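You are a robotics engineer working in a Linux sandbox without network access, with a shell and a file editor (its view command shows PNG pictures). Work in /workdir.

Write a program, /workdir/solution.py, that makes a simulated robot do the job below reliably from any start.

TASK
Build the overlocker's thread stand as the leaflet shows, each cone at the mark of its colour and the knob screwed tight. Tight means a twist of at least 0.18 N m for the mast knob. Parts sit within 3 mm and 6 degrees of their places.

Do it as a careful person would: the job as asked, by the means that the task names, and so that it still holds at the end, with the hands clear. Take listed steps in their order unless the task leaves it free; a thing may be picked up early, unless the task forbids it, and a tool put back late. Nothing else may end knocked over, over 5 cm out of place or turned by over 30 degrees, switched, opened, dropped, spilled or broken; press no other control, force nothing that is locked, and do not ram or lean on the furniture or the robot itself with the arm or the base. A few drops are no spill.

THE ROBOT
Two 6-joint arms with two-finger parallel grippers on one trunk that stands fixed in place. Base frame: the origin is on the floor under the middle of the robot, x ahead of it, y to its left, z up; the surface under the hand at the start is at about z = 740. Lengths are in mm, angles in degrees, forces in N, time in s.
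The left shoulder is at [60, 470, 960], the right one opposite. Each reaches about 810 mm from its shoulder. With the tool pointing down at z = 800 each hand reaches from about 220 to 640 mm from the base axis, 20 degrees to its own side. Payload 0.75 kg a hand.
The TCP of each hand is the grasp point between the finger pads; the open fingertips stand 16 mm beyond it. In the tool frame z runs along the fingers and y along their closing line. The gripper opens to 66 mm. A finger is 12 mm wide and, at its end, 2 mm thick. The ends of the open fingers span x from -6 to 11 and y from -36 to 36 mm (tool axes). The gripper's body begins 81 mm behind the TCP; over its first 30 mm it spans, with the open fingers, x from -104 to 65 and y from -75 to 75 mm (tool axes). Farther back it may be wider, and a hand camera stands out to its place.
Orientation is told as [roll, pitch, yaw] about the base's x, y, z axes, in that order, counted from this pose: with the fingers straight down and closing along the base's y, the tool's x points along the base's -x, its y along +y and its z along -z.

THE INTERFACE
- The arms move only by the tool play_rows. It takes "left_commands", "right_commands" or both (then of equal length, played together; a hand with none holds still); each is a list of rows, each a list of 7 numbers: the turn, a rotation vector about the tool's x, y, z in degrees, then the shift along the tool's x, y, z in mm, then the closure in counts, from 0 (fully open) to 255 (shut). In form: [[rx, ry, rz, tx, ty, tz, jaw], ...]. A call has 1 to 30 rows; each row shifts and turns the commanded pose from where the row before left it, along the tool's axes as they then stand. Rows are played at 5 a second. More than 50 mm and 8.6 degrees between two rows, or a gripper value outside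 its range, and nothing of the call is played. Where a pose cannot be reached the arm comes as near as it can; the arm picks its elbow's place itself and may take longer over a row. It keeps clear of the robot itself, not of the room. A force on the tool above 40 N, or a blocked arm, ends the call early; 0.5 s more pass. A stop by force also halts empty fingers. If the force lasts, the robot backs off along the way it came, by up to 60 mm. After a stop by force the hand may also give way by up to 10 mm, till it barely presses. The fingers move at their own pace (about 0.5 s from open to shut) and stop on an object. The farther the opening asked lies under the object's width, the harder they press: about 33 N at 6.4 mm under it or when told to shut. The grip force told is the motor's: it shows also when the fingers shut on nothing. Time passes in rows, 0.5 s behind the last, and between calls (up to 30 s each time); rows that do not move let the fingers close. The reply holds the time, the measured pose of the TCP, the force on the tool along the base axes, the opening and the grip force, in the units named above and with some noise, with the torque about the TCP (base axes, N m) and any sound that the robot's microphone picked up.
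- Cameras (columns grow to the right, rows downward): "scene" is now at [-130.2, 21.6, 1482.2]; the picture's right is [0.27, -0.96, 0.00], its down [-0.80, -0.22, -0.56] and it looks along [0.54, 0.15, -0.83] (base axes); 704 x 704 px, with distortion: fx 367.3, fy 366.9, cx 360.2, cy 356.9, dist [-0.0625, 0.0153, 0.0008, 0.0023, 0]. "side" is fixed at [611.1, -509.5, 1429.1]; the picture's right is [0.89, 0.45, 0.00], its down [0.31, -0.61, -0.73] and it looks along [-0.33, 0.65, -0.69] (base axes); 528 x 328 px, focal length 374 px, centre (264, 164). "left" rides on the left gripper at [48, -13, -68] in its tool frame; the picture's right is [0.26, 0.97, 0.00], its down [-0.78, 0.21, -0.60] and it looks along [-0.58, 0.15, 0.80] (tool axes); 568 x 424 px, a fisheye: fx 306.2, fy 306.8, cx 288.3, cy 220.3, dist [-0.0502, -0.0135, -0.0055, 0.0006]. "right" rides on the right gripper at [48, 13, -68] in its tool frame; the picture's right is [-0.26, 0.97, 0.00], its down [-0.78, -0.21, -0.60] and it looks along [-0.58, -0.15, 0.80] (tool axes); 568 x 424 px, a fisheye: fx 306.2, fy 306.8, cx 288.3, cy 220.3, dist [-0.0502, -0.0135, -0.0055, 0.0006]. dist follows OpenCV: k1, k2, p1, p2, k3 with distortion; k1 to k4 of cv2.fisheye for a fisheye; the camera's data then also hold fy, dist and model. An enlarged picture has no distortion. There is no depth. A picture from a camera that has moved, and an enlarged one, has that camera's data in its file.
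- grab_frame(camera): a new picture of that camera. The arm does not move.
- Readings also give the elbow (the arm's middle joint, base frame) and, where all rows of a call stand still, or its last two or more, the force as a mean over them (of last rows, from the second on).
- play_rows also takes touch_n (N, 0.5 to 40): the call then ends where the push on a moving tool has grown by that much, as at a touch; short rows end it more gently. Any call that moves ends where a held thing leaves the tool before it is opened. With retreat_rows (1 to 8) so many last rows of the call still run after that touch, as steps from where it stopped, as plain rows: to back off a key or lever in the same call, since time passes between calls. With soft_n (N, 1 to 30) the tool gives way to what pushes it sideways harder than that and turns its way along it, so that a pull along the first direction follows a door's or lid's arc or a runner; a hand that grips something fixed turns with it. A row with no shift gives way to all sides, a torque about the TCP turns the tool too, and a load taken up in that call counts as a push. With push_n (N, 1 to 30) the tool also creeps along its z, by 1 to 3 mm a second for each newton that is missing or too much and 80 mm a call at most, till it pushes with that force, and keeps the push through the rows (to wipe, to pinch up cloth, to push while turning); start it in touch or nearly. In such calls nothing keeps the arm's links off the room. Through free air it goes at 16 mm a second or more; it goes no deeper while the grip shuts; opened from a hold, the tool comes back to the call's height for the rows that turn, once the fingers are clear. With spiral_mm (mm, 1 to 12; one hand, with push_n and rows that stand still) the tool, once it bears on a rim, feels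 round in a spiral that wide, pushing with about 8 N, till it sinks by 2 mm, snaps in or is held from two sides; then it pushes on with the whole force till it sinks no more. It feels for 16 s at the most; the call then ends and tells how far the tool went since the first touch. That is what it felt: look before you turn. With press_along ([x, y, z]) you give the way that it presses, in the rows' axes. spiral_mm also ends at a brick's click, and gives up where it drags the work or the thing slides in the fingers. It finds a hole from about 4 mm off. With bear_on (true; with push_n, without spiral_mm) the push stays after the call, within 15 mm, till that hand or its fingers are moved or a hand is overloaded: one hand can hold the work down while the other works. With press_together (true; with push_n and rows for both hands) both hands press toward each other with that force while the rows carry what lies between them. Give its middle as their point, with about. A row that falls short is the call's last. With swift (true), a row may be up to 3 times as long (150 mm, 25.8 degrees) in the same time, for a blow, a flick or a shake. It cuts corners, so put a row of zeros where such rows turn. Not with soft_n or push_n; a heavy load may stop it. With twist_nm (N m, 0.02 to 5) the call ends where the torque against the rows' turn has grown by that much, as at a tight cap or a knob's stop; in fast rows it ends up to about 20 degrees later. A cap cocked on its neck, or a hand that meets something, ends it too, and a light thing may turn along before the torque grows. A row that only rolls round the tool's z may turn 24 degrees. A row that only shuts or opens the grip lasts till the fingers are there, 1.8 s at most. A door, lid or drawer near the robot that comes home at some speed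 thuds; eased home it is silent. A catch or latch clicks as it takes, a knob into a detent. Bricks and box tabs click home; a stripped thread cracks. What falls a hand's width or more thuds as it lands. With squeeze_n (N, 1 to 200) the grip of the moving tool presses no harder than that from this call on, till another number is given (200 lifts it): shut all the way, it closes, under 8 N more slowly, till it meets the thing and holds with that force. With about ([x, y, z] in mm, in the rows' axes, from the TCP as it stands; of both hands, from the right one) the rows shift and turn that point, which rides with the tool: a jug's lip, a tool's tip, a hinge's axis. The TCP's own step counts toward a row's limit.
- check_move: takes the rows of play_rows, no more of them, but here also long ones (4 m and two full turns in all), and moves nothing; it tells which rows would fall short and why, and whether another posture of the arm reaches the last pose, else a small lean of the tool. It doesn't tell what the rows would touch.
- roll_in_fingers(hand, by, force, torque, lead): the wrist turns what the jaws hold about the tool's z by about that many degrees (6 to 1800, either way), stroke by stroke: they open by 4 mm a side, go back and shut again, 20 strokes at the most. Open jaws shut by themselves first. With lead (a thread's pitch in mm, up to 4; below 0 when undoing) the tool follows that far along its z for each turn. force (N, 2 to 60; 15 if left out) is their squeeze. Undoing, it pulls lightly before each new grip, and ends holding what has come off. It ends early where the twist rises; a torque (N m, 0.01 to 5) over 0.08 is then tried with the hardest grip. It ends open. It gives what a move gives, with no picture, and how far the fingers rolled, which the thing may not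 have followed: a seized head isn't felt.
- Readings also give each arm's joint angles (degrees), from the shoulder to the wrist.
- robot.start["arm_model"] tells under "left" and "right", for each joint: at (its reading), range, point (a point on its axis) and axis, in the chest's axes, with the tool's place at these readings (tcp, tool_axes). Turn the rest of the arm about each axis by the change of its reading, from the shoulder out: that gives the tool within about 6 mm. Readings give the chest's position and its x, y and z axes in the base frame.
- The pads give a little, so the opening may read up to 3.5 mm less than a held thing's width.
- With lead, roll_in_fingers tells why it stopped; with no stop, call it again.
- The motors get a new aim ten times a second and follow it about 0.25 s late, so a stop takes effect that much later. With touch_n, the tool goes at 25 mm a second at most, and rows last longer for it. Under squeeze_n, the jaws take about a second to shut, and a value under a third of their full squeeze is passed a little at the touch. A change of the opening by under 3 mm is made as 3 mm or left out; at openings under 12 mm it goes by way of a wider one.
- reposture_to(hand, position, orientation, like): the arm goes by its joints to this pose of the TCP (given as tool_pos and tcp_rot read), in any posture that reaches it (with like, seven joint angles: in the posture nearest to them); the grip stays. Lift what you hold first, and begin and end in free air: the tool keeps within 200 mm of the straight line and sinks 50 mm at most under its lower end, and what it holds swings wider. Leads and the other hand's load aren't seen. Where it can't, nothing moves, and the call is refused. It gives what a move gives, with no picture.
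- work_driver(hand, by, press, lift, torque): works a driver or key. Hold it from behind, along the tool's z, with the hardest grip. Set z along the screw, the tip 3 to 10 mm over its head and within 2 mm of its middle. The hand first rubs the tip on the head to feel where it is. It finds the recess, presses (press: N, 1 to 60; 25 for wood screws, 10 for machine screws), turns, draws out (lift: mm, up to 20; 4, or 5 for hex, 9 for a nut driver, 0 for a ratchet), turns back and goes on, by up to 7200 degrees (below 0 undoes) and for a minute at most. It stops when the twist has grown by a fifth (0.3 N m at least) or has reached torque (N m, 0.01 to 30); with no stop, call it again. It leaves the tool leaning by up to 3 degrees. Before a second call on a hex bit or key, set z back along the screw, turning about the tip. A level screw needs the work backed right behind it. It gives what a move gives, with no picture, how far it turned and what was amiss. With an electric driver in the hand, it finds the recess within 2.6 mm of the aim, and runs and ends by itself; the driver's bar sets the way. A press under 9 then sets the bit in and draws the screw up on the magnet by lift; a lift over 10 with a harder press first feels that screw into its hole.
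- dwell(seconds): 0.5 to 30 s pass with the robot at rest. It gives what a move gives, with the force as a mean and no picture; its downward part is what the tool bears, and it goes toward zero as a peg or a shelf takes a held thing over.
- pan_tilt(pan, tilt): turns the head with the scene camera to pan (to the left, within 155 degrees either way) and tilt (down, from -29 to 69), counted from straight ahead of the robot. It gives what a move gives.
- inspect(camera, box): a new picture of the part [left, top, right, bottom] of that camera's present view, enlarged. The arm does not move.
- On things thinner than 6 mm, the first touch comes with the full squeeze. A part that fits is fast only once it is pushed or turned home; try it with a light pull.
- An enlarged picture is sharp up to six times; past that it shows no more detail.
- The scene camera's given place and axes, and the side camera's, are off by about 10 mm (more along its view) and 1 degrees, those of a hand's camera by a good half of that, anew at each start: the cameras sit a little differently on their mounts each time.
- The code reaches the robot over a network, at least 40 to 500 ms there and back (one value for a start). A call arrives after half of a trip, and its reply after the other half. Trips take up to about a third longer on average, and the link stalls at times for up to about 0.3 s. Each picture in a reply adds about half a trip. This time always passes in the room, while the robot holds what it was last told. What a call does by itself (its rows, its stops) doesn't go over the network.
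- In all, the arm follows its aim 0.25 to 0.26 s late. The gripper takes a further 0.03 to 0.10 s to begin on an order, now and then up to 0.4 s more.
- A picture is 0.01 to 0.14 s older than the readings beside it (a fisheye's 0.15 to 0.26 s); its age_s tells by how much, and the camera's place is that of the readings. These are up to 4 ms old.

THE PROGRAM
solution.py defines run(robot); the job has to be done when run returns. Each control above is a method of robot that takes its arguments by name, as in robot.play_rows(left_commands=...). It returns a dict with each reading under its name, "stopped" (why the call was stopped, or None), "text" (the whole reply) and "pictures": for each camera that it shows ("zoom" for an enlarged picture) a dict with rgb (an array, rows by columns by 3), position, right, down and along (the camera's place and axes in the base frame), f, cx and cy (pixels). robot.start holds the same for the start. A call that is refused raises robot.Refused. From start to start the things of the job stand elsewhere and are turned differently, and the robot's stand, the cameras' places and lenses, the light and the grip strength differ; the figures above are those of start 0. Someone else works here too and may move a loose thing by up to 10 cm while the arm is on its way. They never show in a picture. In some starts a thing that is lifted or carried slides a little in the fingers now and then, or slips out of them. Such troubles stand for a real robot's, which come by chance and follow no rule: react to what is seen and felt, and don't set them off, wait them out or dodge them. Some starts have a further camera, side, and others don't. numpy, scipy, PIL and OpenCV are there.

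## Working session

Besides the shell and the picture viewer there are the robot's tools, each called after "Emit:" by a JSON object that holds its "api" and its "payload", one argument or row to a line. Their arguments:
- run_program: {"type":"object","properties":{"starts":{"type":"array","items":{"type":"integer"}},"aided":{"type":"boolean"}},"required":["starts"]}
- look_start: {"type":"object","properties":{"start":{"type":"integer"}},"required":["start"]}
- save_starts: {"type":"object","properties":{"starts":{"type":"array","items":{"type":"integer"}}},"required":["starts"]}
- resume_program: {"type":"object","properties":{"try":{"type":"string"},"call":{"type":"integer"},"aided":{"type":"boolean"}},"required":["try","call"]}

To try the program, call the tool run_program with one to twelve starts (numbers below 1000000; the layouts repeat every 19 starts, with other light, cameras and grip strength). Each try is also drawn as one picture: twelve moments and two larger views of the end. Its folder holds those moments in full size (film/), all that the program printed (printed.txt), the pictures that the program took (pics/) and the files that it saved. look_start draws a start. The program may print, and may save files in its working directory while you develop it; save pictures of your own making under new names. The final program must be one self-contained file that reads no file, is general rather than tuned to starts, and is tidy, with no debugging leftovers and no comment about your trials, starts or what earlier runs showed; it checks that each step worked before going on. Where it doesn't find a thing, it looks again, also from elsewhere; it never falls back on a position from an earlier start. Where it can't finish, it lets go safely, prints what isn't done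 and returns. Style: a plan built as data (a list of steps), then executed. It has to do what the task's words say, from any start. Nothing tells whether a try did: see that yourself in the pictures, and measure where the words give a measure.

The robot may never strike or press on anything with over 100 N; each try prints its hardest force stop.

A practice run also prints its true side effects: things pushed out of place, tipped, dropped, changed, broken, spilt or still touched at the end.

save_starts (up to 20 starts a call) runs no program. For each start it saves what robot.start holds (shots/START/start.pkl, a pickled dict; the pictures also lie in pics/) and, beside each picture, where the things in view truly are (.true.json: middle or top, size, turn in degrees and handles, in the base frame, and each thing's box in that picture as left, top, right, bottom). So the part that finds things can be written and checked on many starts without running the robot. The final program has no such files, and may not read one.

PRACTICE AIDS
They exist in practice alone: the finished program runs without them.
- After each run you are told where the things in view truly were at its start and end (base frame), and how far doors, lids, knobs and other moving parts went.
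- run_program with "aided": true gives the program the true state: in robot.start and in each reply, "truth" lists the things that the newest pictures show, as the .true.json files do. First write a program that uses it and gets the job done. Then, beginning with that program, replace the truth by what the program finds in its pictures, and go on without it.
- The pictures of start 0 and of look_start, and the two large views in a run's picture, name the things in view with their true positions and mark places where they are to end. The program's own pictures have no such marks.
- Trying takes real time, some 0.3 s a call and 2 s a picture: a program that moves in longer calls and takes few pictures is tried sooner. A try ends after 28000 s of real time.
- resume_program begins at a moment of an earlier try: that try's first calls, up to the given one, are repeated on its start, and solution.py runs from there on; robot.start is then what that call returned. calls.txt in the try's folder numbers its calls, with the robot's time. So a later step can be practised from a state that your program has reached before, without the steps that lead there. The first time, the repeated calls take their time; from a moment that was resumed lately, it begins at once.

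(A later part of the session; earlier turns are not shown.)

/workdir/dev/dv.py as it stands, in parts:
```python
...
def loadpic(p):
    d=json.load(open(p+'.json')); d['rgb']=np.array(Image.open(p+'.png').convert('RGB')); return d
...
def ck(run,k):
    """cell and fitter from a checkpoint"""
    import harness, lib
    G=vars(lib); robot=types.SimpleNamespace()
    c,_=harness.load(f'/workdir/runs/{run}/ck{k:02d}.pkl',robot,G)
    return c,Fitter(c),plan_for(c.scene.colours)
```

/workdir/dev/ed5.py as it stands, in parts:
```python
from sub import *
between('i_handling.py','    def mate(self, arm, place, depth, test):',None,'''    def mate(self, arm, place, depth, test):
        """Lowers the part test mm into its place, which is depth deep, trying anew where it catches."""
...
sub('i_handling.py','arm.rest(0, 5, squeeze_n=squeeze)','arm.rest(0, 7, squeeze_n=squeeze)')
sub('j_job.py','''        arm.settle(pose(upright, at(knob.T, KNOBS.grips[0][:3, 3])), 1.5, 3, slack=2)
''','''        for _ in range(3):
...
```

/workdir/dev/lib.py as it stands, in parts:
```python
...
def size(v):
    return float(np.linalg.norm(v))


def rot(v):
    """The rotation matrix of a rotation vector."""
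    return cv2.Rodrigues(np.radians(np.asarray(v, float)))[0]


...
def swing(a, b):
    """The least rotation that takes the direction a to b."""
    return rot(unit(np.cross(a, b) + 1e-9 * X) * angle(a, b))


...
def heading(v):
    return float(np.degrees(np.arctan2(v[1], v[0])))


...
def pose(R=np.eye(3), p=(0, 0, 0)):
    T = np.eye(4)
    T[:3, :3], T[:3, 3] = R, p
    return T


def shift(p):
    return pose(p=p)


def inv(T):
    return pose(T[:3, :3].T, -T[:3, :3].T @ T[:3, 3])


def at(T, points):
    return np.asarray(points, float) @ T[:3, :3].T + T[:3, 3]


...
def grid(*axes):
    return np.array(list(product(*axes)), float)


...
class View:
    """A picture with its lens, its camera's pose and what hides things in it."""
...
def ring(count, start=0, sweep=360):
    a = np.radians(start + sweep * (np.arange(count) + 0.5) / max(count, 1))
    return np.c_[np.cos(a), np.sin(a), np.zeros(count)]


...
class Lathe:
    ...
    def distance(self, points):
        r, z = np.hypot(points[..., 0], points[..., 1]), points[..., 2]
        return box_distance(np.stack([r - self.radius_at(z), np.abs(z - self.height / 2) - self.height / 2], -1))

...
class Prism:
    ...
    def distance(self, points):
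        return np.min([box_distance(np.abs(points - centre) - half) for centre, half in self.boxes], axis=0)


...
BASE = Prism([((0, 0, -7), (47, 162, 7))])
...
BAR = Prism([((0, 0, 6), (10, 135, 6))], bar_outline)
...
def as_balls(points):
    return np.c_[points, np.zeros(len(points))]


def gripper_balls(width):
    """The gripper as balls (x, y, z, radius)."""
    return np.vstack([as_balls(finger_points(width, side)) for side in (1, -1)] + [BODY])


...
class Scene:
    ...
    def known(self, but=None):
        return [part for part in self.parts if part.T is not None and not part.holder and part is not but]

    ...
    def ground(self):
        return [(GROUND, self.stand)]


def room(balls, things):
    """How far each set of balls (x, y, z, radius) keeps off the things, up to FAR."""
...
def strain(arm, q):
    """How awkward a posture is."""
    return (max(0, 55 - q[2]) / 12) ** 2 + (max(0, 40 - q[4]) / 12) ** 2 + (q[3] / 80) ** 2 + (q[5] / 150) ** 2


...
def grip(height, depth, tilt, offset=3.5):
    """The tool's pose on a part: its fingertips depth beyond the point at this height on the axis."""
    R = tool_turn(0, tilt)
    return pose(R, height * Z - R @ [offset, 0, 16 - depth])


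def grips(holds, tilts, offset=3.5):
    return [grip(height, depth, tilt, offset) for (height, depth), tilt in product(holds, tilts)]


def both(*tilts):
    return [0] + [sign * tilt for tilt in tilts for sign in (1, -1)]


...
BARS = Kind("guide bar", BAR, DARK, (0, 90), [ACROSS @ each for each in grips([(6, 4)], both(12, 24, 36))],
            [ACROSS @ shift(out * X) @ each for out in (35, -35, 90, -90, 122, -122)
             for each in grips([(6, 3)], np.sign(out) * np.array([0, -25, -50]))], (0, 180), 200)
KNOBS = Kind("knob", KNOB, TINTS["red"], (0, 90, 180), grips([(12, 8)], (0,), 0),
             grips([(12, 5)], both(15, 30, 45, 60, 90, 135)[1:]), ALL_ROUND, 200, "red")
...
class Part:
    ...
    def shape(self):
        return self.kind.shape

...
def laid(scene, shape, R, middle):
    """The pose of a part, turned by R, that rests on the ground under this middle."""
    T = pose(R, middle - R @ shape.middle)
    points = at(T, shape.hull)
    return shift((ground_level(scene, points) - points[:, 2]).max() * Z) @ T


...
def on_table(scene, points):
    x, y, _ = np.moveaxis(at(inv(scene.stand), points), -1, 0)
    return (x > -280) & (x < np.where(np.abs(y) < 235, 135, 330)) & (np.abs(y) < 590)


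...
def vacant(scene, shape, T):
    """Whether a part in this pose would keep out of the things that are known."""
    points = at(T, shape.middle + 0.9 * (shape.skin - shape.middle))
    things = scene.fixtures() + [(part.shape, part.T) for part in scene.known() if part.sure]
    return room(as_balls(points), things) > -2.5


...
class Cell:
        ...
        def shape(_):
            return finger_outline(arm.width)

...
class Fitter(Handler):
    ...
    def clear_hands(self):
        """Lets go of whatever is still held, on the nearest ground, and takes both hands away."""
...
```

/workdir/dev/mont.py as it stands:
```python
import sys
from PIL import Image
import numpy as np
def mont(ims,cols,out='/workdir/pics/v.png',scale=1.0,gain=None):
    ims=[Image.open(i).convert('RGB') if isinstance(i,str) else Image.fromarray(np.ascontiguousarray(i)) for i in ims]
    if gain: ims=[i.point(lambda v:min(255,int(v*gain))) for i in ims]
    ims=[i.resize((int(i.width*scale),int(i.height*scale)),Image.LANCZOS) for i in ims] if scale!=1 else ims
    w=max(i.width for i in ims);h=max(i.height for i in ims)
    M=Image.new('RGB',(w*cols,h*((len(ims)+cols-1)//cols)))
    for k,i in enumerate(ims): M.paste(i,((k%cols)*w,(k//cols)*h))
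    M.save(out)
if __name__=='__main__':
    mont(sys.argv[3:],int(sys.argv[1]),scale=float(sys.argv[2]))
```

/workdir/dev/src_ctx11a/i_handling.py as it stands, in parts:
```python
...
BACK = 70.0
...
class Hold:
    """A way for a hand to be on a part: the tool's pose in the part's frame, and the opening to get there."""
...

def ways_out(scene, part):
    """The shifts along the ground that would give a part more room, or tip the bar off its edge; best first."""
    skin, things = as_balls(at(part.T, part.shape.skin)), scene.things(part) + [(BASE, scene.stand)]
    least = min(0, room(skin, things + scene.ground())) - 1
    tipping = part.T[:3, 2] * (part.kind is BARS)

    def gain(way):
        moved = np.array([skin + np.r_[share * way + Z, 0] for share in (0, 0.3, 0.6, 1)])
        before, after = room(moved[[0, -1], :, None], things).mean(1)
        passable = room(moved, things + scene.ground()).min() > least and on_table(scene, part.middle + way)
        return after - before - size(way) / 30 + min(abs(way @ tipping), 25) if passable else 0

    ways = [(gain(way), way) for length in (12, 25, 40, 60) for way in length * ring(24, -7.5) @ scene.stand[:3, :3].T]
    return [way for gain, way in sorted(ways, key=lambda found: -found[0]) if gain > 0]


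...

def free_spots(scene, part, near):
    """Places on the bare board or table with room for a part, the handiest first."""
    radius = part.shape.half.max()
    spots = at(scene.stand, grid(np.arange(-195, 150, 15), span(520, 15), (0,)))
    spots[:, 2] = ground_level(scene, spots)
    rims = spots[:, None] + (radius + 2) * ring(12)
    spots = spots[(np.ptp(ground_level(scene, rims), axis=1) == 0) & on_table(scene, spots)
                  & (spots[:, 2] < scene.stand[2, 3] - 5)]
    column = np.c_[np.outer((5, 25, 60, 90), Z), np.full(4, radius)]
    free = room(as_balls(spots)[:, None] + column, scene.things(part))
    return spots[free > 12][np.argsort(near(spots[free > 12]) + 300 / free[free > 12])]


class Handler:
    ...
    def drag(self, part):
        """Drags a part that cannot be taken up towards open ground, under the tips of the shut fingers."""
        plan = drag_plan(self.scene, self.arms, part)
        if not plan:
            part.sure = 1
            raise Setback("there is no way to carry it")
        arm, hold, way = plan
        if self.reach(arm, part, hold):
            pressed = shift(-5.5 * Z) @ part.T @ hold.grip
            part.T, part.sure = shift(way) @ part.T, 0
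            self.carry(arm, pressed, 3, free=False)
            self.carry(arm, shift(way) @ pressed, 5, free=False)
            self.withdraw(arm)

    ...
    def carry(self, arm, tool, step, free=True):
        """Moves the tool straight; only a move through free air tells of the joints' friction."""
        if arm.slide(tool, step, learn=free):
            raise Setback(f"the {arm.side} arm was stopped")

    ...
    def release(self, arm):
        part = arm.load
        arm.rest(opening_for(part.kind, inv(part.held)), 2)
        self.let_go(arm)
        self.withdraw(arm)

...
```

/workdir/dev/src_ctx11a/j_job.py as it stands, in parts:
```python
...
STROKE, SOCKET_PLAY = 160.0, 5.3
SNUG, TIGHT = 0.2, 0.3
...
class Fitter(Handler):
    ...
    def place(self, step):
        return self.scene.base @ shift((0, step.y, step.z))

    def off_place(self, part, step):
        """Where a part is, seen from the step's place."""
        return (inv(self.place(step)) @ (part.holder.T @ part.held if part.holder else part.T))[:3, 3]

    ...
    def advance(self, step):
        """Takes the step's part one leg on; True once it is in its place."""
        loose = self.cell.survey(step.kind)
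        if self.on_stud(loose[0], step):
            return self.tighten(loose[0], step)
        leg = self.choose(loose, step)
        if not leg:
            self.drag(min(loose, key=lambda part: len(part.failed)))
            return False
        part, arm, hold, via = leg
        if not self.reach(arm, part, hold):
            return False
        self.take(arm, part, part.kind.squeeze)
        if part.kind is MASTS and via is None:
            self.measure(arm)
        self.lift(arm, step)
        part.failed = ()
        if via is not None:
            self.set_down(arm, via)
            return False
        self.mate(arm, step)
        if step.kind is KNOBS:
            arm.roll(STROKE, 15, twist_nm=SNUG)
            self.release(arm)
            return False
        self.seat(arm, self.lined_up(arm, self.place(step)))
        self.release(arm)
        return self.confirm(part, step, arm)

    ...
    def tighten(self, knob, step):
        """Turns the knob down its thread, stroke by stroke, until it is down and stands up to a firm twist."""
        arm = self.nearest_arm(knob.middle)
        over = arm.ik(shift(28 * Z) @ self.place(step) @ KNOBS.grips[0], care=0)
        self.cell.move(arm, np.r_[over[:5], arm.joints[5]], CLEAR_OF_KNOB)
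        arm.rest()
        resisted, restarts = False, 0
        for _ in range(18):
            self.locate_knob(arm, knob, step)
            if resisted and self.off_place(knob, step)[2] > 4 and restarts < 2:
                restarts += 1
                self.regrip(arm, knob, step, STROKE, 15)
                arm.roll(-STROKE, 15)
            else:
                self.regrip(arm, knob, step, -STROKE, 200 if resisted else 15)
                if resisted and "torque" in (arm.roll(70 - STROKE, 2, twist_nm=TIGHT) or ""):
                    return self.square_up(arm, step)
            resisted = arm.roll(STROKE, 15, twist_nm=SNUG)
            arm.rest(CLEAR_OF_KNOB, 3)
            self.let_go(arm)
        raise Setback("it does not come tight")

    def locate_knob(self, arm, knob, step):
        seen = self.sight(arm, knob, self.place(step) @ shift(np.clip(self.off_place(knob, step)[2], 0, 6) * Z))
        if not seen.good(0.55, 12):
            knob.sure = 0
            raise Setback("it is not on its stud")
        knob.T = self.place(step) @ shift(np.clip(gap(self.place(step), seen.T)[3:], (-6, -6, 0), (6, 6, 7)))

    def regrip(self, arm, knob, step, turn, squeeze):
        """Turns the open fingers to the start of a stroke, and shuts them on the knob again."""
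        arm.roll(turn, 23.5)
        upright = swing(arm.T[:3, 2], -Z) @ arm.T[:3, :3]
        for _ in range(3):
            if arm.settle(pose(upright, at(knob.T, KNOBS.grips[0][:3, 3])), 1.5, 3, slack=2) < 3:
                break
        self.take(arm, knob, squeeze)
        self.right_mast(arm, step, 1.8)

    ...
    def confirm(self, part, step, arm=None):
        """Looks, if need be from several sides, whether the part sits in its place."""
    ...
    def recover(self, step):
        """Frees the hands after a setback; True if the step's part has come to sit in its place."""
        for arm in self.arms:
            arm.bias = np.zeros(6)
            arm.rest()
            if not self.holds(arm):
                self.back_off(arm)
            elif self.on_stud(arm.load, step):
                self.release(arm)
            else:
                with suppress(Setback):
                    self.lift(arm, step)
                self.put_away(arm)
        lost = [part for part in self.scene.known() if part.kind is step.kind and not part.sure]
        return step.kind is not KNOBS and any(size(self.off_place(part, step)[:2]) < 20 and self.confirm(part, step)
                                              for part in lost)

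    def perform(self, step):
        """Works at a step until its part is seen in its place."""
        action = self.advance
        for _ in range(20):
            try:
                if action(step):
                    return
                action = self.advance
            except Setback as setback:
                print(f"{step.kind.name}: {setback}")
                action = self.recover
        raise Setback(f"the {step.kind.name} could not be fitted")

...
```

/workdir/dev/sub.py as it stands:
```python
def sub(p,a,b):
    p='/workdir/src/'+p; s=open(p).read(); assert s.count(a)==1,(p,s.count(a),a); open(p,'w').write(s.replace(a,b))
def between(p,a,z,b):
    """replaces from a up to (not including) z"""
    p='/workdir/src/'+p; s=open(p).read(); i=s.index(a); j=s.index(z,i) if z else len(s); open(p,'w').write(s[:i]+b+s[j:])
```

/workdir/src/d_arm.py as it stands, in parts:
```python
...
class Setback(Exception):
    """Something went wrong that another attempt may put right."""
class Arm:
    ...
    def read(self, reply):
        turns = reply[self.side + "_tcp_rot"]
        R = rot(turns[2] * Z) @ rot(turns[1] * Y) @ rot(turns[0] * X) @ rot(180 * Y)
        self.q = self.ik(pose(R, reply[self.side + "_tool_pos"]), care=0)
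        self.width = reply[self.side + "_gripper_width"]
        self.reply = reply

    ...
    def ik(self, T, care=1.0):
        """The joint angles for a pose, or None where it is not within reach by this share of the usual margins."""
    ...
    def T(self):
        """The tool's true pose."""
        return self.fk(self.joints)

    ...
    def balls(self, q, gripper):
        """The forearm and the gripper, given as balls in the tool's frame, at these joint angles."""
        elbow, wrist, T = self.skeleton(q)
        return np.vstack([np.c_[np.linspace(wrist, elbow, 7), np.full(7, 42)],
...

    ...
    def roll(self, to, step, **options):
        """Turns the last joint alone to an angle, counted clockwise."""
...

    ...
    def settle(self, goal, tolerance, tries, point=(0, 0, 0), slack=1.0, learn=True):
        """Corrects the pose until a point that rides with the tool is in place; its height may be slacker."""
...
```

View /workdir/pics/v.png

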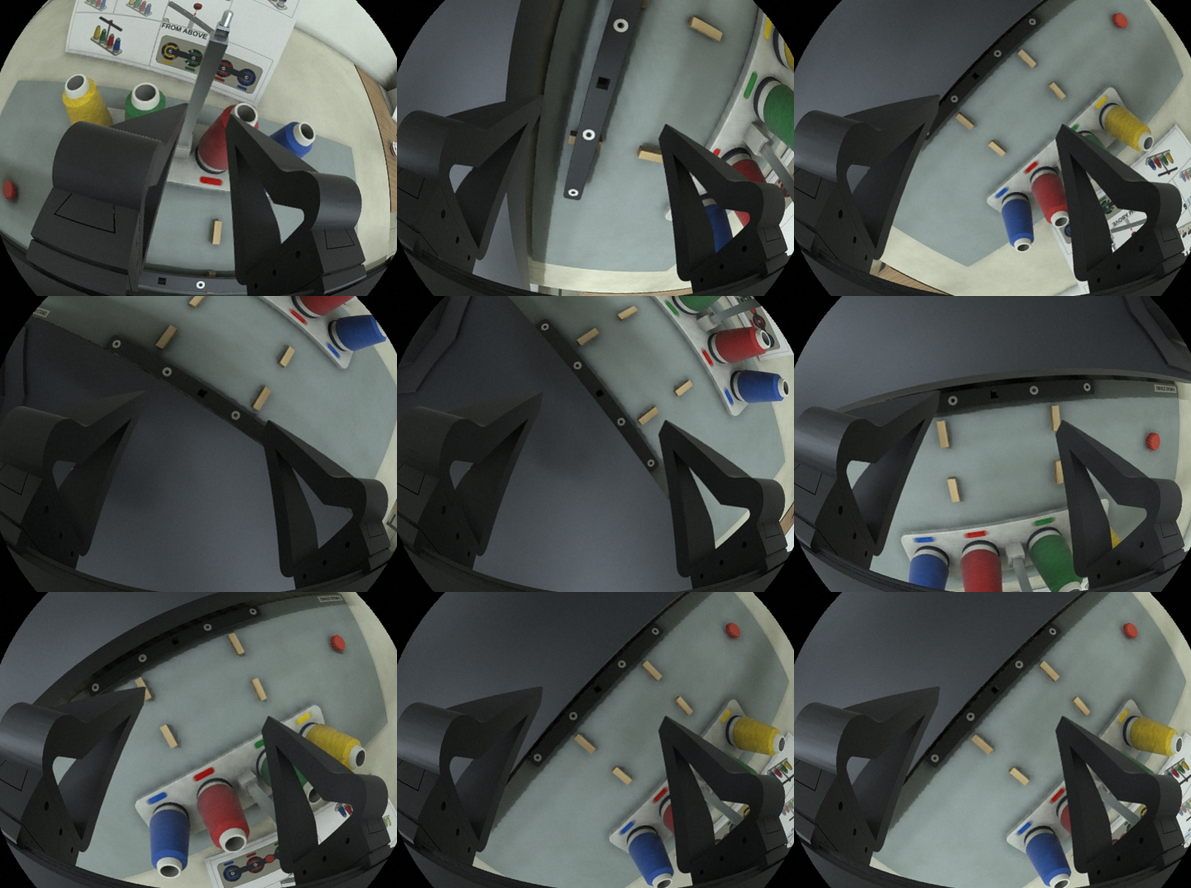

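```bash
cd /workdir/dev; P=../runs/035_start1016/pics; ls $P/*.png | xargs -n1 basename | sed 's/_left.png//;s/_right.png/r/' | tail -190 | tr '\n' ' '; echo; grep -n "reposture" ../runs/035_start1016/calls.txt | tr '\n' ';'; cat $P/$(ls $P | grep json | tail -1)
```

```text
113 1142 1145 1148 1151 1155r 1159 115 1163r 1166r 1170 1174r 1178 1181 1186 1189 1192 1195 1199r 1203 1207r 1210r 1214 1218r 1222 1225 1229 123 127 137 141 144 152 154 162 166r 179r 189 202 207 210 215 217 225 230r 242r 250r 252r 259r 264 279 290 298 305 308 319 323 331 335r 346r 353r 360r 363r 373r 377r 384r 389 397 404 407 413 420 423 433 442 453 458 465 468 481 488 495 498 508 515 522 525 532 538 545 548 554 557 565 568 574 577 583 586 593 596 601 604 608 612 616 619 623 626 630 633 638 641 648 651 656 659 664 667 673 682 688 694 698 701 705 708 713 716 720 723 728 731 738 742 747 750 754 757 762 765 770 773 778 781 786 789 793 796 802 805 810 813 819 828 836 842 849 852 858 861 866 869 876 879 884 887 891 894 902 905 912 915 919 922 927 930 935 938 945 948 954 957 962 966 971 974 980 989 996 
1:1 1.1 s reposture_to;3:3 5.0 s reposture_to;1076:1076 1448.9 s reposture_to;{"position": [403.9, 38.7, 826.2], "right": [-0.9669, -0.2386, -0.0909], "down": [-0.2128, 0.556, 0.8035], "along": [-0.1412, 0.7962, -0.5883], "f": 306.2, "cx": 288.3, "cy": 220.3, "fy": 306.8, "dist": [-0.0502, -0.0135, -0.0055, 0.0006], "model": "fisheye", "age_s": 0.18}
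```

View /workdir/runs/035_start1016/film.png

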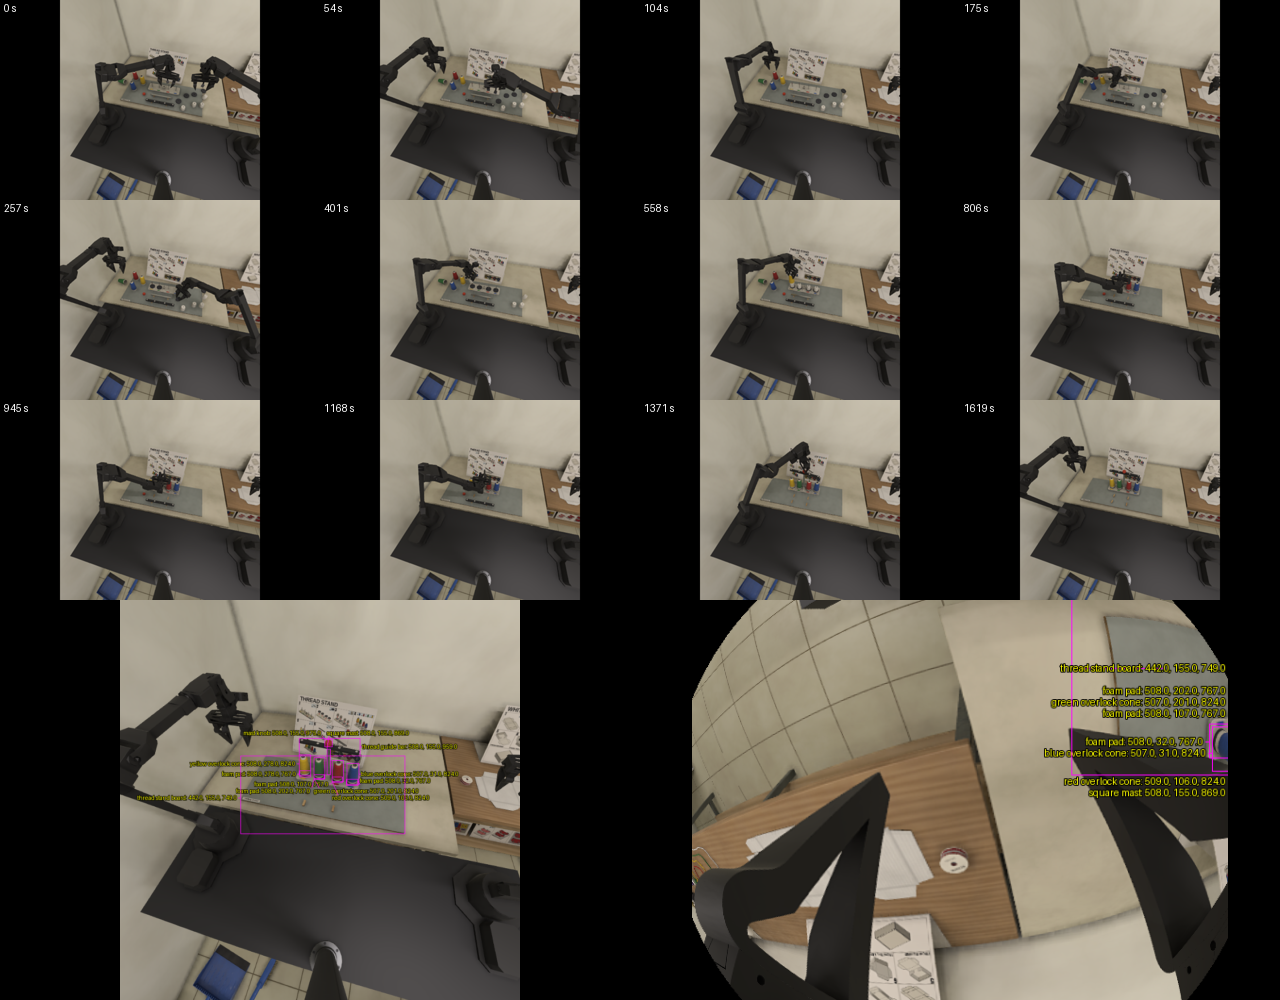

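```bash
cd /workdir/dev; P=../runs/035_start1016/pics; ls $P/*.png | xargs -n1 basename | sed 's/_left.png//;s/_right.png/r/' | sort -n | awk '$1>995' | tr '\n' ' '; sed -n 1040,1085p ../runs/035_start1016/calls.txt | sed 's/ s play_rows//' | tr '\n' ';'; L=$(ls $P/*_left.png | xargs -n1 basename | sort -n | awk -F_ '$1>1060 && $1<1143' | tail -8 | sed "s#^#$P/#"); echo $L; python3 mont.py 3 0.7 $P/705_left.png $P/720_left.png $P/861_left.png $L | head -3
```

```text
996 1001 1007 1014 1017 1027 1033 1039 1042 1045 1055 1062 1068 1074 1079 1085 1091 1099 1105 1111 1119 1131 1139 1142 1145 1148 1151 1159 1170 1178 1181 1186 1189 1192 1195 1203 1214 1222 1225 1229 1040 1380.8 s grab_frame;1041 1384.6;1042 1385.6;1043 1388.1;1044 1393.1;1045 1394.3;1046 1394.4 s grab_frame;1047 1398.1;1048 1399.1;1049 1401.1;1050 1405.1;1051 1406.3;1052 1406.4 s grab_frame;1053 1409.1;1054 1410.2;1055 1411.2;1056 1413.2;1057 1416.5;1058 1417.5;1059 1418.7;1060 1418.8 s grab_frame;1061 1419.8;1062 1420.8;1063 1421.8;1064 1422.8;1065 1423.8;1066 1424.8;1067 1426.8;1068 1437.8;1069 1442.5;1070 1443.7;1071 1443.8 s grab_frame;1072 1444.8;1073 1445.9;1074 1447.3;1075 1448.1;1076 1448.9 s reposture_to;1077 1453.3;1078 1454.1;1079 1454.2 s grab_frame;1080 1458.1;1081 1458.9;1082 1458.9 s grab_frame;1083 1461.9;1084 1462.7;1085 1462.8 s grab_frame;../runs/035_start1016/pics/1091_left.png ../runs/035_start1016/pics/1099_left.png ../runs/035_start1016/pics/1105_left.png ../runs/035_start1016/pics/1111_left.png ../runs/035_start1016/pics/1119_left.png ../runs/035_start1016/pics/1131_left.png ../runs/035_start1016/pics/1139_left.png ../runs/035_start1016/pics/1142_left.png
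```

View /workdir/pics/v.png

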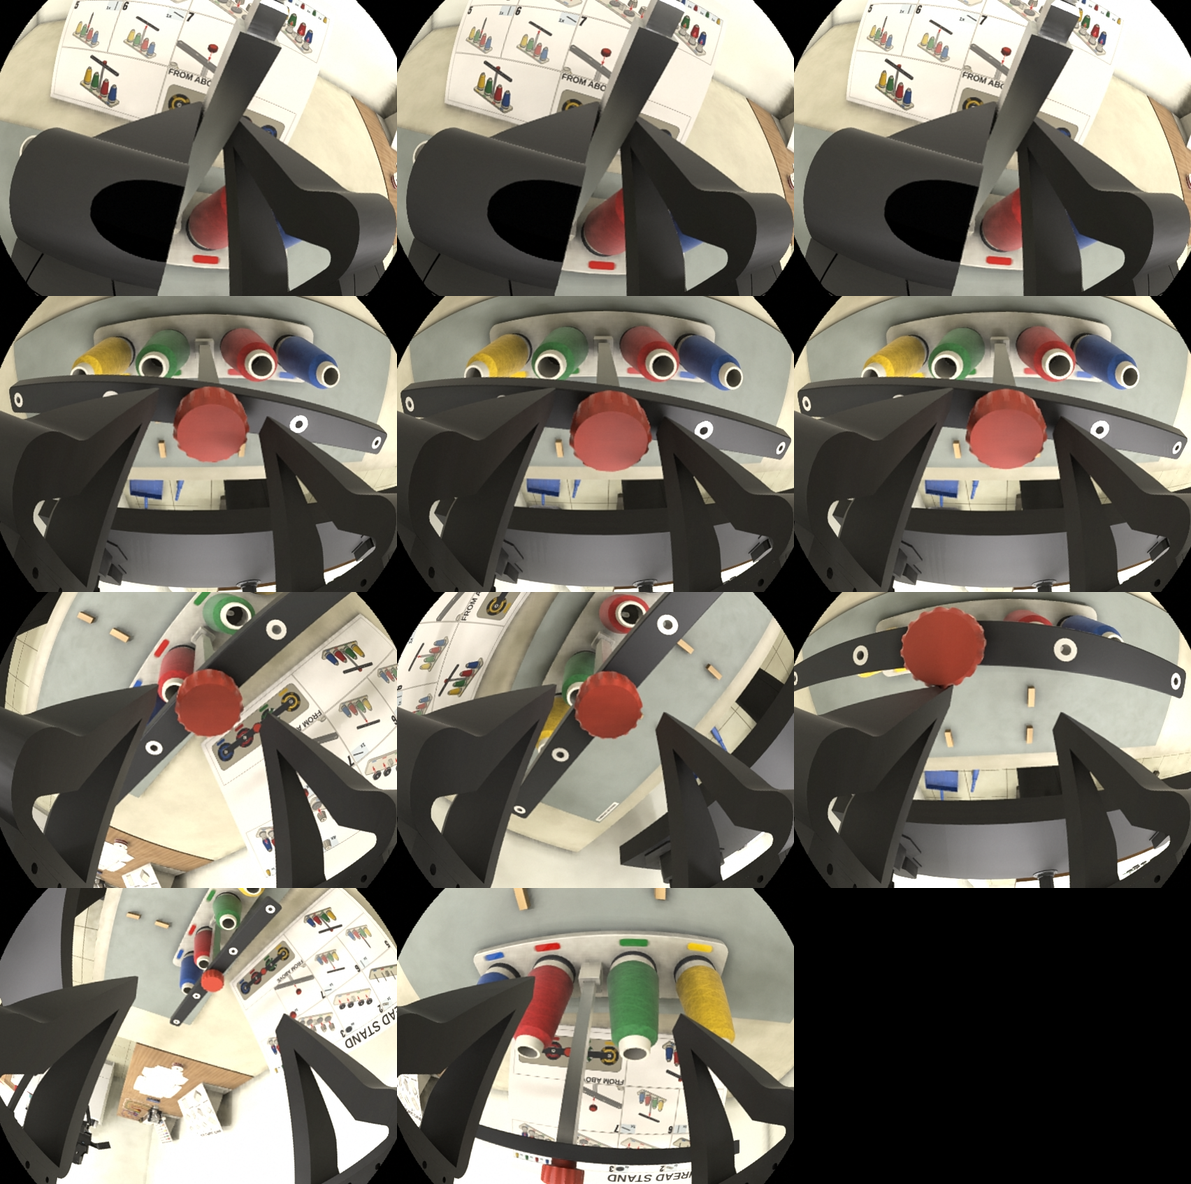

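```bash
cd /workdir/dev; cat > t70.py <<'E'
from dv import *
P='/workdir/runs/035_start1016/pics/'
M=pose(np.array([[0.26,0.97,0],[-0.78,0.21,-0.60],[-0.58,0.15,0.80]]).T,(48,-13,-68))
for n in (1074,1079,1085,1091,1099,1105,1111,1119,1131):
    v=View(loadpic(P+f'{n}_left')); T=v.told@inv(M); print(n,T[:3,3],T[:3,2].round(2),round(heading(T[:3,0])))
E
python3 t70.py; sed -n 1000,1040p ../runs/035_start1016/calls.txt | sed 's/ s play_rows//' | tr '\n' ';'; ls ../runs/035_start1016/ ../runs/035_start1016/film
```

```text
1074 [506.56 149.89 990.95] [ 0.02 -0.03 -1.  ] -15
1079 [507.38 150.14 988.07] [ 0.02 -0.03 -1.  ] -15
1085 [507.11 149.76 986.95] [ 0.02 -0.03 -1.  ] -15
1091 [506.32 150.3  991.1 ] [ 0.03 -0.04 -1.  ] -15
1099 [505.3  150.66 983.17] [ 0.01 -0.03 -1.  ] -15
1105 [505.36 150.33 983.51] [ 0.02 -0.03 -1.  ] -15
1111 [ 508.22  149.61 1004.  ] [ 0.04 -0.05 -1.  ] 113
1119 [ 505.99  151.52 1000.81] [ 0.03 -0.05 -1.  ] -74
1131 [495.33 135.14 991.72] [ 0.01 -0.05 -1.  ] -17
1000 1304.0;1001 1305.0;1002 1306.0;1003 1307.6;1004 1307.7 s grab_frame;1005 1310.2;1006 1311.2;1007 1312.6;1008 1313.8;1009 1314.6;1010 1314.7 s grab_frame;1011 1318.4;1012 1319.6;1013 1321.5;1014 1326.8;1015 1328.0;1016 1328.1 s grab_frame;1017 1332.0;1018 1334.0;1019 1339.1;1020 1340.3;1021 1340.5 s grab_frame;1022 1344.3;1023 1345.3;1024 1347.3;1025 1352.3;1026 1353.5;1027 1353.6 s grab_frame;1028 1357.6;1029 1358.6;1030 1360.6;1031 1365.6;1032 1366.8;1033 1366.9 s grab_frame;1034 1370.6;1035 1371.5;1036 1372.5;1037 1374.6;1038 1379.6;1039 1380.8;1040 1380.8 s grab_frame;../runs/035_start1016/:
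calls.txt
film
film.png
pics
printed.txt
solution.py

../runs/035_start1016/film:
00_0s.png
01_54s.png
02_104s.png
03_175s.png
04_257s.png
05_401s.png
06_558s.png
07_806s.png
08_945s.png
09_1168s.png
10_1371s.png
11_1619s.png
```

```bash
cd /workdir/dev; python3 - <<'E'
from sub import *
f='j_job.py'
sub(f,'''            arm.roll(STROKE, 15, twist_nm=SNUG)
            self.release(arm)
''','''            self.twist(arm, STROKE, 15, SNUG)
            self.release(arm)
''')
sub(f,'''                if resisted and "torque" in (arm.roll(70 - STROKE, 2, twist_nm=TIGHT) or ""):
''','''                if resisted and self.twist(arm, 70 - STROKE, 2, TIGHT):
''')
sub(f,'''            resisted = arm.roll(STROKE, 15, twist_nm=SNUG)
''','''            resisted = self.twist(arm, STROKE, 15, SNUG)
''')
sub(f,'''    def locate_knob(self, arm, knob, step):
''','''    def twist(self, arm, to, pace, torque):
        """Turns the knob until the last joint is at an angle; True if it stands up to the torque before that."""
        stopped = arm.roll(to, pace, twist_nm=torque)
        if stopped and "torque" not in stopped:
            raise Setback(f"the {arm.side} arm was stopped")
        return bool(stopped)

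    def locate_knob(self, arm, knob, step):
''')
sub(f,'''        upright = swing(arm.T[:3, 2], -Z) @ arm.T[:3, :3]
        for _ in range(3):
            if arm.settle(pose(upright, at(knob.T, KNOBS.grips[0][:3, 3])), 1.5, 3, slack=2) < 3:
                break
''','''        tool = pose(swing(arm.T[:3, 2], -Z) @ arm.T[:3, :3], at(knob.T, KNOBS.grips[0][:3, 3]))
        if not any(arm.settle(tool, 1.5, 3, slack=2) < limit for limit in (3, 3, 5)):
            raise Setback("the fingers did not get to the knob")
''')
between(f,'        lost = [part for part in self.scene.known() if part.kind is step.kind and not part.sure]','    def perform(self, step):','''        for part in self.scene.known():
            near = part.kind is KNOBS or size(self.off_place(part, step)[:2]) < 20
            if part.kind is step.kind and not part.sure and near and self.confirm(part, step):
                part.placed = part.kind is not KNOBS
                return part.placed
        return False

''')
sub(f,'''        """Frees the hands after a setback; True if the step's part has come to sit in its place."""
''','''        """Frees the hands after a setback and looks for a lost part in its place; True if that completes the step."""
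''')
f='i_handling.py'
between(f,'def ways_out(scene, part):','def free_spots(scene, part, near):','''def stations(way):
    """Points along a way, which is given by its corners and its end."""
    return np.vstack([np.linspace(a, b, 4) for a, b in zip([np.zeros(3), *way], way)])


def ways_out(scene, part):
    """The ways along the ground to more room around and above a part, or that tip the bar off its edge; best first.

    They are straight, or they first draw a long part out lengthwise.
    """
    skin, things = as_balls(at(part.T, part.shape.skin)), scene.things(part) + [(BASE, scene.stand)]
    least = min(0, room(skin, things + scene.ground())) - 1
    tipping = part.T[:3, 2] * (part.kind is BARS)

    def gain(way):
        moved = skin + as_balls(stations(way) + Z)[:, None]
        before, after = sum(room(moved[[0, -1], :, None] + [0, 0, rise, 0], things).mean(1) for rise in (0, 50))
        passable = room(moved, things + scene.ground()).min() > least and on_table(scene, part.middle + way[-1])
        return after - before - size(way[-1]) / 20 + min(abs(way[-1] @ tipping), 25) if passable else 0

    ways = [[way] for length in (12, 25, 40, 60) for way in length * ring(24, -7.5) @ scene.stand[:3, :3].T]
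    if isinstance(part.shape, Prism):
        along = part.T[:3, part.shape.half.argmax()] * (1, 1, 0)
        ways += [[out * along, out * along + aside * np.cross(Z, along)] for out, aside in grid((230, -230), (55, -55))]
    return [way for gain, way in sorted(zip(map(gain, ways), ways), key=lambda found: -found[0]) if gain > 0]


def drag_plan(scene, arms, part):
    """The arm, the hold of its shut fingers on top of a part, and the way along which to drag it; or None."""
    depth = (part.shape.distance(at(inv(part.T), part.middle + np.outer(range(60), Z))) < 0).sum()
    gripper, things = gripper_balls(0), scene.things(part) + scene.ground()
    for way in ways_out(scene, part)[:12]:
        plans = []
        for arm, yaw, tilt in product(arms, range(0, 360, 30), both(20, 40)):
            tool = pose(rot(yaw * Z), part.middle) @ grip(depth + 1, 0, tilt)
            poses = [tool @ shift(-BACK * Z)] + [shift(station - 5 * Z) @ tool for station in stations(way)]
            qs = [arm.ik(each) for each in poses]
            if all(q is not None for q in qs) and np.ptp(qs, axis=0).max() < 60:
                free = room(np.array([arm.balls(q, gripper) for q in qs]), things).min()
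                if free > 3:
                    plans.append((strain(arm, qs[1]) + abs(tilt) / 30 + 14 / free, arm, inv(part.T) @ tool))
        if plans:
            cost, arm, tool = min(plans, key=lambda plan: plan[0])
            return arm, Hold(cost, tool, 0), way
    return None


''')
sub(f,'''            part.T, part.sure = shift(way) @ part.T, 0
            self.carry(arm, pressed, 3, free=False)
            self.carry(arm, shift(way) @ pressed, 5, free=False)
''','''            part.T, part.sure = shift(way[-1]) @ part.T, 0
            self.carry(arm, pressed, 3, free=False)
            for corner in way:
                self.carry(arm, shift(corner) @ pressed, 5, free=False)
''')
E
python3 build.py devrun.py; cat > t71.py <<'E'
from dv import *
import time
for run in ('031_start221','031_start212','031_start228'):
    c,h,plan=ck(run,13); print(run,c.scene.stand[:3,3])
    for x in (193,200,207):
        for yaw in (0,6):
            bar=h.bar; bar.T=laid(c.scene,BAR,c.scene.stand[:3,:3]@rot(yaw*Z),np.array([x,c.scene.stand[1,3],0])); bar.sure=2
            if not vacant(c.scene,BAR,bar.T): continue
            t=time.time(); leg=h.plan(bar,h.place(plan[13]),37); t1=time.time(); p=drag_plan(c.scene,c.arms,bar)
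            print(x,yaw,bool(leg),f'{t1-t:.0f}s',p and (p[0].side,round(p[1].cost,1),np.round(p[2]).tolist()),f'{time.time()-t1:.0f}s')
E
python3 t71.py
```

```text
031_start221 [407.2 204.5 762.8]
031_start212 [407.1 304.8 763.6]
031_start228 [404.7 207.3 763.1]
```

```bash
cd /workdir/dev; sed -i 's/bar.sure=2$/bar.sure=0/; s/t=time.time(); leg/bar.sure=2; t=time.time(); leg/' t71.py; python3 t71.py
```

```text
031_start221 [407.2 204.5 762.8]
193 0 False 1s ('left', np.float64(5.1), [[0.0, -230.0, 0.0], [55.0, -230.0, 0.0]]) 1s
193 6 False 1s ('left', np.float64(2.6), [[6.0, -24.0, 0.0]]) 1s
200 0 False 1s ('left', np.float64(3.7), [[0.0, -230.0, 0.0], [55.0, -230.0, 0.0]]) 1s
200 6 False 1s ('left', np.float64(3.5), [[60.0, 0.0, 0.0]]) 1s
207 0 False 1s ('left', np.float64(3.4), [[58.0, -15.0, 0.0]]) 1s
031_start212 [407.1 304.8 763.6]
193 0 False 1s ('left', np.float64(2.7), [[-0.0, -230.0, 0.0], [55.0, -230.0, 0.0]]) 1s
193 6 False 1s ('left', np.float64(3.6), [[24.0, -229.0, 0.0], [79.0, -223.0, 0.0]]) 1s
200 0 False 1s ('left', np.float64(3.2), [[-0.0, -230.0, 0.0], [55.0, -230.0, 0.0]]) 1s
200 6 False 1s ('left', np.float64(3.7), [[60.0, -0.0, 0.0]]) 1s
207 0 False 1s ('left', np.float64(3.7), [[58.0, -16.0, 0.0]]) 1s
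031_start228 [404.7 207.3 763.1]
193 0 False 1s ('left', np.float64(5.7), [[2.0, -230.0, 0.0], [57.0, -230.0, 0.0]]) 1s
193 6 False 1s ('left', np.float64(2.7), [[0.0, -60.0, 0.0]]) 1s
200 0 False 1s None 1s
```

```bash
cd /workdir/dev; cat > t72.py <<'E'
from dv import *
c,h,plan=ck('031_start228',13)
for x in (193,197,200):
    bar=h.bar; bar.T=laid(c.scene,BAR,c.scene.stand[:3,:3],np.array([x,c.scene.stand[1,3],0])); bar.sure=2
    W=ways_out(c.scene,bar); print(x,(inv(c.scene.stand)@bar.T)[:3,3],len(W),[np.round(w[-1][:2]).tolist() for w in W[:14]])
    p=drag_plan(c.scene,c.arms,bar); print(p and (p[0].side,p[1].cost,(bar.T@p[1].grip)[:3,:3].T.round(2).tolist()))
E
python3 t72.py
```

```text
193 [-211.7    1.4  -13.9] 10 [[53.0, 230.0], [57.0, -230.0], [9.0, -8.0], [8.0, 9.0], [6.0, -10.0], [6.0, 10.0], [7.0, -24.0], [6.0, 24.0], [3.0, -12.0], [3.0, 12.0]]
('left', np.float64(5.694545742458359), [[0.66, 0.38, -0.64], [0.5, -0.87, 0.0], [-0.56, -0.32, -0.77]])
197 [-207.7    1.4  -13.9] 4 [[57.0, -230.0], [53.0, 230.0], [3.0, -12.0], [3.0, 12.0]]
('left', np.float64(7.308458317801877), [[0.66, 0.38, -0.64], [0.5, -0.87, 0.0], [-0.56, -0.32, -0.77]])
200 [-204.7    1.4  -13.9] 2 [[57.0, -230.0], [53.0, 230.0]]
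None
```

```bash
cd /workdir/dev; python3 - <<'E'
from sub import *
sub('i_handling.py','grid((230, -230), (55, -55))','grid((230, -230), (42, -42))')
E
python3 build.py devrun.py; python3 t72.py | cut -c1-150; cat > opts.py <<'E'
STOP=0
def HOOK(c,h,D,G,robot,plan):
    for step in plan[:13]:
        p=next(p for p in c.scene.parts if p.kind is step.kind and not p.placed); p.T,p.sure,p.placed=h.place(step),2,True
    for step in plan[13:]: h.perform(step)
    h.clear_hands()
E
```

```text
193 [-211.7    1.4  -13.9] 10 [[40.0, 230.0], [44.0, -230.0], [9.0, -8.0], [8.0, 9.0], [6.0, -10.0], [6.0, 10.0], [7.0, -24.0], [6.0, 24.0], [3.0, -12
('left', np.float64(5.694545742458359), [[0.66, 0.38, -0.64], [0.5, -0.87, 0.0], [-0.56, -0.32, -0.77]])
197 [-207.7    1.4  -13.9] 4 [[40.0, 230.0], [44.0, -230.0], [3.0, -12.0], [3.0, 12.0]]
('left', np.float64(7.308458317801877), [[0.66, 0.38, -0.64], [0.5, -0.87, 0.0], [-0.56, -0.32, -0.77]])
200 [-204.7    1.4  -13.9] 2 [[40.0, 230.0], [44.0, -230.0]]
None
```

Emit:
{"api": "resume_program", "payload": {
  "try": "035_start1012",
  "call": 547,
  "aided": true
}}

```text
start 1012: the program crashed; ended at 970 s after 0 calls; force stops 0; side effects: none; picture: runs/036_start1012/film.png
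truly, at the start (base frame, mm): foam pad middle [462.0, -30.0, 753.0], turned -90.0 degrees; centring insert middle [287.0, -200.0, 765.0], turned -38.0 degrees; yellow overlock cone middle [457.0, 416.0, 801.0], turned 76.0 degrees; foam pad middle [463.0, -180.0, 753.0], turned -15.0 degrees; centring insert middle [283.0, -31.0, 769.0], turned 104.0 degrees; green overlock cone middle [361.0, 563.0, 801.0], turned 163.0 degrees; foam pad middle [367.0, -48.0, 753.0], turned 54.0 degrees; centring insert middle [217.0, -10.0, 769.0], turned -90.0 degrees; red overlock cone middle [473.0, 545.0, 801.0], turned -15.0 degrees; foam pad middle [368.0, -180.0, 753.0], turned 76.0 degrees; centring insert middle [250.0, -97.0, 769.0], turned -168.0 degrees; blue overlock cone middle [347.0, 445.0, 801.0], turned -90.0 degrees; square mast middle [302.0, 204.0, 765.0], turned 178.0 degrees; thread guide bar middle [230.0, 205.0, 765.0], turned -90.0 degrees; mast knob middle [285.0, 470.0, 759.0], turned -12.0 degrees; thread stand board middle [342.0, 205.0, 749.0], turned -90.0 degrees
truly, at the end (base frame, mm): foam pad middle [406.0, 253.0, 767.0], turned 45.0 degrees; centring insert middle [407.0, 81.0, 792.0], turned 110.0 degrees; yellow overlock cone middle [407.0, 328.0, 824.0], turned 107.0 degrees; foam pad middle [407.0, 82.0, 767.0], turned -74.0 degrees; centring insert middle [407.0, 253.0, 792.0], turned 149.0 degrees; green overlock cone middle [407.0, 252.0, 824.0], turned 85.0 degrees; foam pad middle [406.0, 328.0, 767.0], turned 152.0 degrees; centring insert middle [407.0, 327.0, 792.0], turned -105.0 degrees; red overlock cone middle [407.0, 156.0, 824.0], turned -75.0 degrees; foam pad middle [407.0, 157.0, 767.0], turned 134.0 degrees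; centring insert middle [407.0, 156.0, 792.0], turned 162.0 degrees; blue overlock cone middle [407.0, 81.0, 824.0], turned -149.0 degrees; square mast middle [407.0, 205.0, 869.0], turned 0.0 degrees; thread guide bar middle [193.0, 206.0, 755.0], turned -90.0 degrees; mast knob middle [285.0, 470.0, 759.0], turned -12.0 degrees; thread stand base middle [407.0, 205.0, 791.0], turned -90.0 degrees
Traceback (most recent call last):
  File "solution.py", line 2138, in run
    harness.run(robot,globals())
    ~~~~~~~~~~~^^^^^^^^^^^^^^^^^
  File "/workdir/dev/harness.py", line 46, in run
    else: c=G['Cell'](robot)
            ~~~~~~~~~^^^^^^^
  File "solution.py", line 1234, in __init__
    self.arms = [Arm(robot, side) for side in SIDES]
                 ~~~^^^^^^^^^^^^^
  File "solution.py", line 578, in __init__
    self.told_mount = inv(self.fk(self.q)) @ View(start["pictures"][side]).told
                                                  ~~~~~~~~~~~~~~~~~^^^^^^
KeyError: 'left'
```

```bash
cd /workdir/dev; python3 - <<'E'
p='harness.py'; s=open(p).read()
s=s.replace("    else: c=G['Cell'](robot)\n","    else:\n        P=robot.start.setdefault('pictures',{})\n        for cam in ('left','right','scene'):\n            if cam not in P: P[cam]=robot.grab_frame(camera=cam)['pictures'][cam]\n        c=G['Cell'](robot)\n")
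open(p,'w').write(s)
E
cat > t73.py <<'E'
from dv import *
c,h,plan=ck('031_start228',13)
part=bar=h.bar; scene=c.scene; arm=c.arms[0]
bar.T=laid(c.scene,BAR,c.scene.stand[:3,:3],np.array([200,c.scene.stand[1,3],0])); bar.sure=2
way=ways_out(scene,bar)[1]; gripper,things=gripper_balls(0),scene.things(part)+scene.ground()
for tilt in both(10,20,30,40):
    row=[]
    for yaw in range(0,360,30):
        tool=pose(rot(yaw*Z),part.middle)@grip(7,0,tilt)
        qs=[arm.ik(e) for e in [tool@shift(-BACK*Z)]+[shift(s-5*Z)@tool for s in stations(way)]]
        if not all(q is not None for q in qs): row.append('   ik'); continue
        fr=room(np.array([arm.balls(q,gripper) for q in qs]),things)
        row.append(f'{fr.min():4.0f}'+('*' if np.ptp(qs,axis=0).max()>=60 else ' '))
    print(f'{tilt:4d}',*row)
E
python3 t73.py
```

```text
   0   -4*  -14*  -14*   -7*    ik  -14*   -8*  -14*  -14*   -7*  -14*  -14*
  10  -14*  -14*  -14*   -7*    ik   -8*    3*   -8   -10    -7     ik  -14 
 -10    4*   -5   -10    -7     ik  -14   -14*  -14*  -14*   -7*  -10*   -5*
  20  -19   -19*  -19*    ik    ik    3*    4*    3    -6     ik    ik    ik
 -20    3*    2    -4     ik    ik    ik  -18   -18*  -18*    ik    ik    2*
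  30  -23   -23*    ik    ik    ik    ik    3*    2    -9     ik    ik  -23*
 -30  -12*   -5   -12     ik    ik  -42*  -42   -42*    ik    ik    ik    ik
  40  -20   -20*    ik    ik    ik    ik    ik    2   -15     ik    ik  -20 
 -40    ik  -17   -13     ik    ik  -34*  -34   -34*    ik    ik    ik    ik
```

```bash
cd /workdir/dev; python3 - <<'E'
from sub import *
sub('i_handling.py','''            poses = [tool @ shift(-BACK * Z)] + [shift(station - 5 * Z) @ tool for station in stations(way)]
            qs = [arm.ik(each) for each in poses]
''','''            qs = [arm.ik(each) for each in (tool @ shift(-BACK * Z), *[shift(spot) @ tool for spot in stations(way)])]
''')
E
python3 build.py devrun.py; python3 t72.py | cut -c1-150
```

```text
193 [-211.7    1.4  -13.9] 10 [[40.0, 230.0], [44.0, -230.0], [9.0, -8.0], [8.0, 9.0], [6.0, -10.0], [6.0, 10.0], [7.0, -24.0], [6.0, 24.0], [3.0, -12
('left', np.float64(4.280375524507391), [[0.66, 0.38, -0.64], [0.5, -0.87, 0.0], [-0.56, -0.32, -0.77]])
197 [-207.7    1.4  -13.9] 4 [[40.0, 230.0], [44.0, -230.0], [3.0, -12.0], [3.0, 12.0]]
('left', np.float64(4.777636252882294), [[0.66, 0.38, -0.64], [0.5, -0.87, 0.0], [-0.56, -0.32, -0.77]])
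200 [-204.7    1.4  -13.9] 2 [[40.0, 230.0], [44.0, -230.0]]
('left', np.float64(3.336409437262388), [[-0.81, -0.47, 0.34], [-0.5, 0.87, -0.0], [-0.3, -0.17, -0.94]])
```

Emit:
{"api": "resume_program", "payload": {
  "try": "035_start1012",
  "call": 547,
  "aided": true
}}

```text
start 1012: the program ran to its end; ended at 1319 s after 171 calls; force stops 0; side effects: none; picture: runs/037_start1012/film.png
truly, at the start (base frame, mm): foam pad middle [462.0, -30.0, 753.0], turned -90.0 degrees; centring insert middle [287.0, -200.0, 765.0], turned -38.0 degrees; yellow overlock cone middle [457.0, 416.0, 801.0], turned 76.0 degrees; foam pad middle [463.0, -180.0, 753.0], turned -15.0 degrees; centring insert middle [283.0, -31.0, 769.0], turned 104.0 degrees; green overlock cone middle [361.0, 563.0, 801.0], turned 163.0 degrees; foam pad middle [367.0, -48.0, 753.0], turned 54.0 degrees; centring insert middle [217.0, -10.0, 769.0], turned -90.0 degrees; red overlock cone middle [473.0, 545.0, 801.0], turned -15.0 degrees; foam pad middle [368.0, -180.0, 753.0], turned 76.0 degrees; centring insert middle [250.0, -97.0, 769.0], turned -168.0 degrees; blue overlock cone middle [347.0, 445.0, 801.0], turned -90.0 degrees; square mast middle [302.0, 204.0, 765.0], turned 178.0 degrees; thread guide bar middle [230.0, 205.0, 765.0], turned -90.0 degrees; mast knob middle [285.0, 470.0, 759.0], turned -12.0 degrees; thread stand board middle [342.0, 205.0, 749.0], turned -90.0 degrees
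truly, at the end (base frame, mm): foam pad middle [405.0, 308.0, 767.0], turned 35.0 degrees; yellow overlock cone middle [417.0, 382.0, 824.0], turned 102.0 degrees; foam pad middle [378.0, 140.0, 767.0], turned -84.0 degrees; centring insert middle [405.0, 308.0, 792.0], turned 129.0 degrees; green overlock cone middle [405.0, 308.0, 824.0], turned 68.0 degrees; foam pad middle [418.0, 382.0, 767.0], turned 143.0 degrees; red overlock cone middle [390.0, 213.0, 824.0], turned -84.0 degrees; foam pad middle [390.0, 214.0, 767.0], turned 125.0 degrees; centring insert middle [389.0, 214.0, 792.0], turned 156.0 degrees; blue overlock cone middle [378.0, 140.0, 824.0], turned -162.0 degrees; square mast middle [398.0, 261.0, 869.0], turned -9.0 degrees; thread guide bar middle [193.0, 206.0, 755.0], turned -90.0 degrees; mast knob middle [285.0, 470.0, 759.0], turned -12.0 degrees; thread stand board middle [342.0, 205.0, 749.0], turned -90.0 degrees; thread stand base middle [398.0, 261.0, 791.0], turned -99.0 degrees; thread stand leaflet middle [653.0, 273.0, 873.0], turned -99.0 degrees
truly, parts that move: white sample box left lid wing turns from 90 (shut) to 0 (open) degrees: 0 at the start, 0 to 0 on the way, 0 at the end; white sample box lid flap turns from 90 (shut) to 0 (open) degrees: 0 at the start, 0 to 0 on the way, 0 at the end
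the right hand's camera could not be calibrated
```

```bash
cd /workdir/dev; R=$(ls ../runs | tail -1); echo $R; grep -v "slide\|roll" ../runs/$R/notes.txt | sed 's/  */ /g' | cut -c1-170 | head -70
```

```text
037_start1012
1319 GAVE UP the right hand's camera could not be calibrated
1319 cpu 34.75
```

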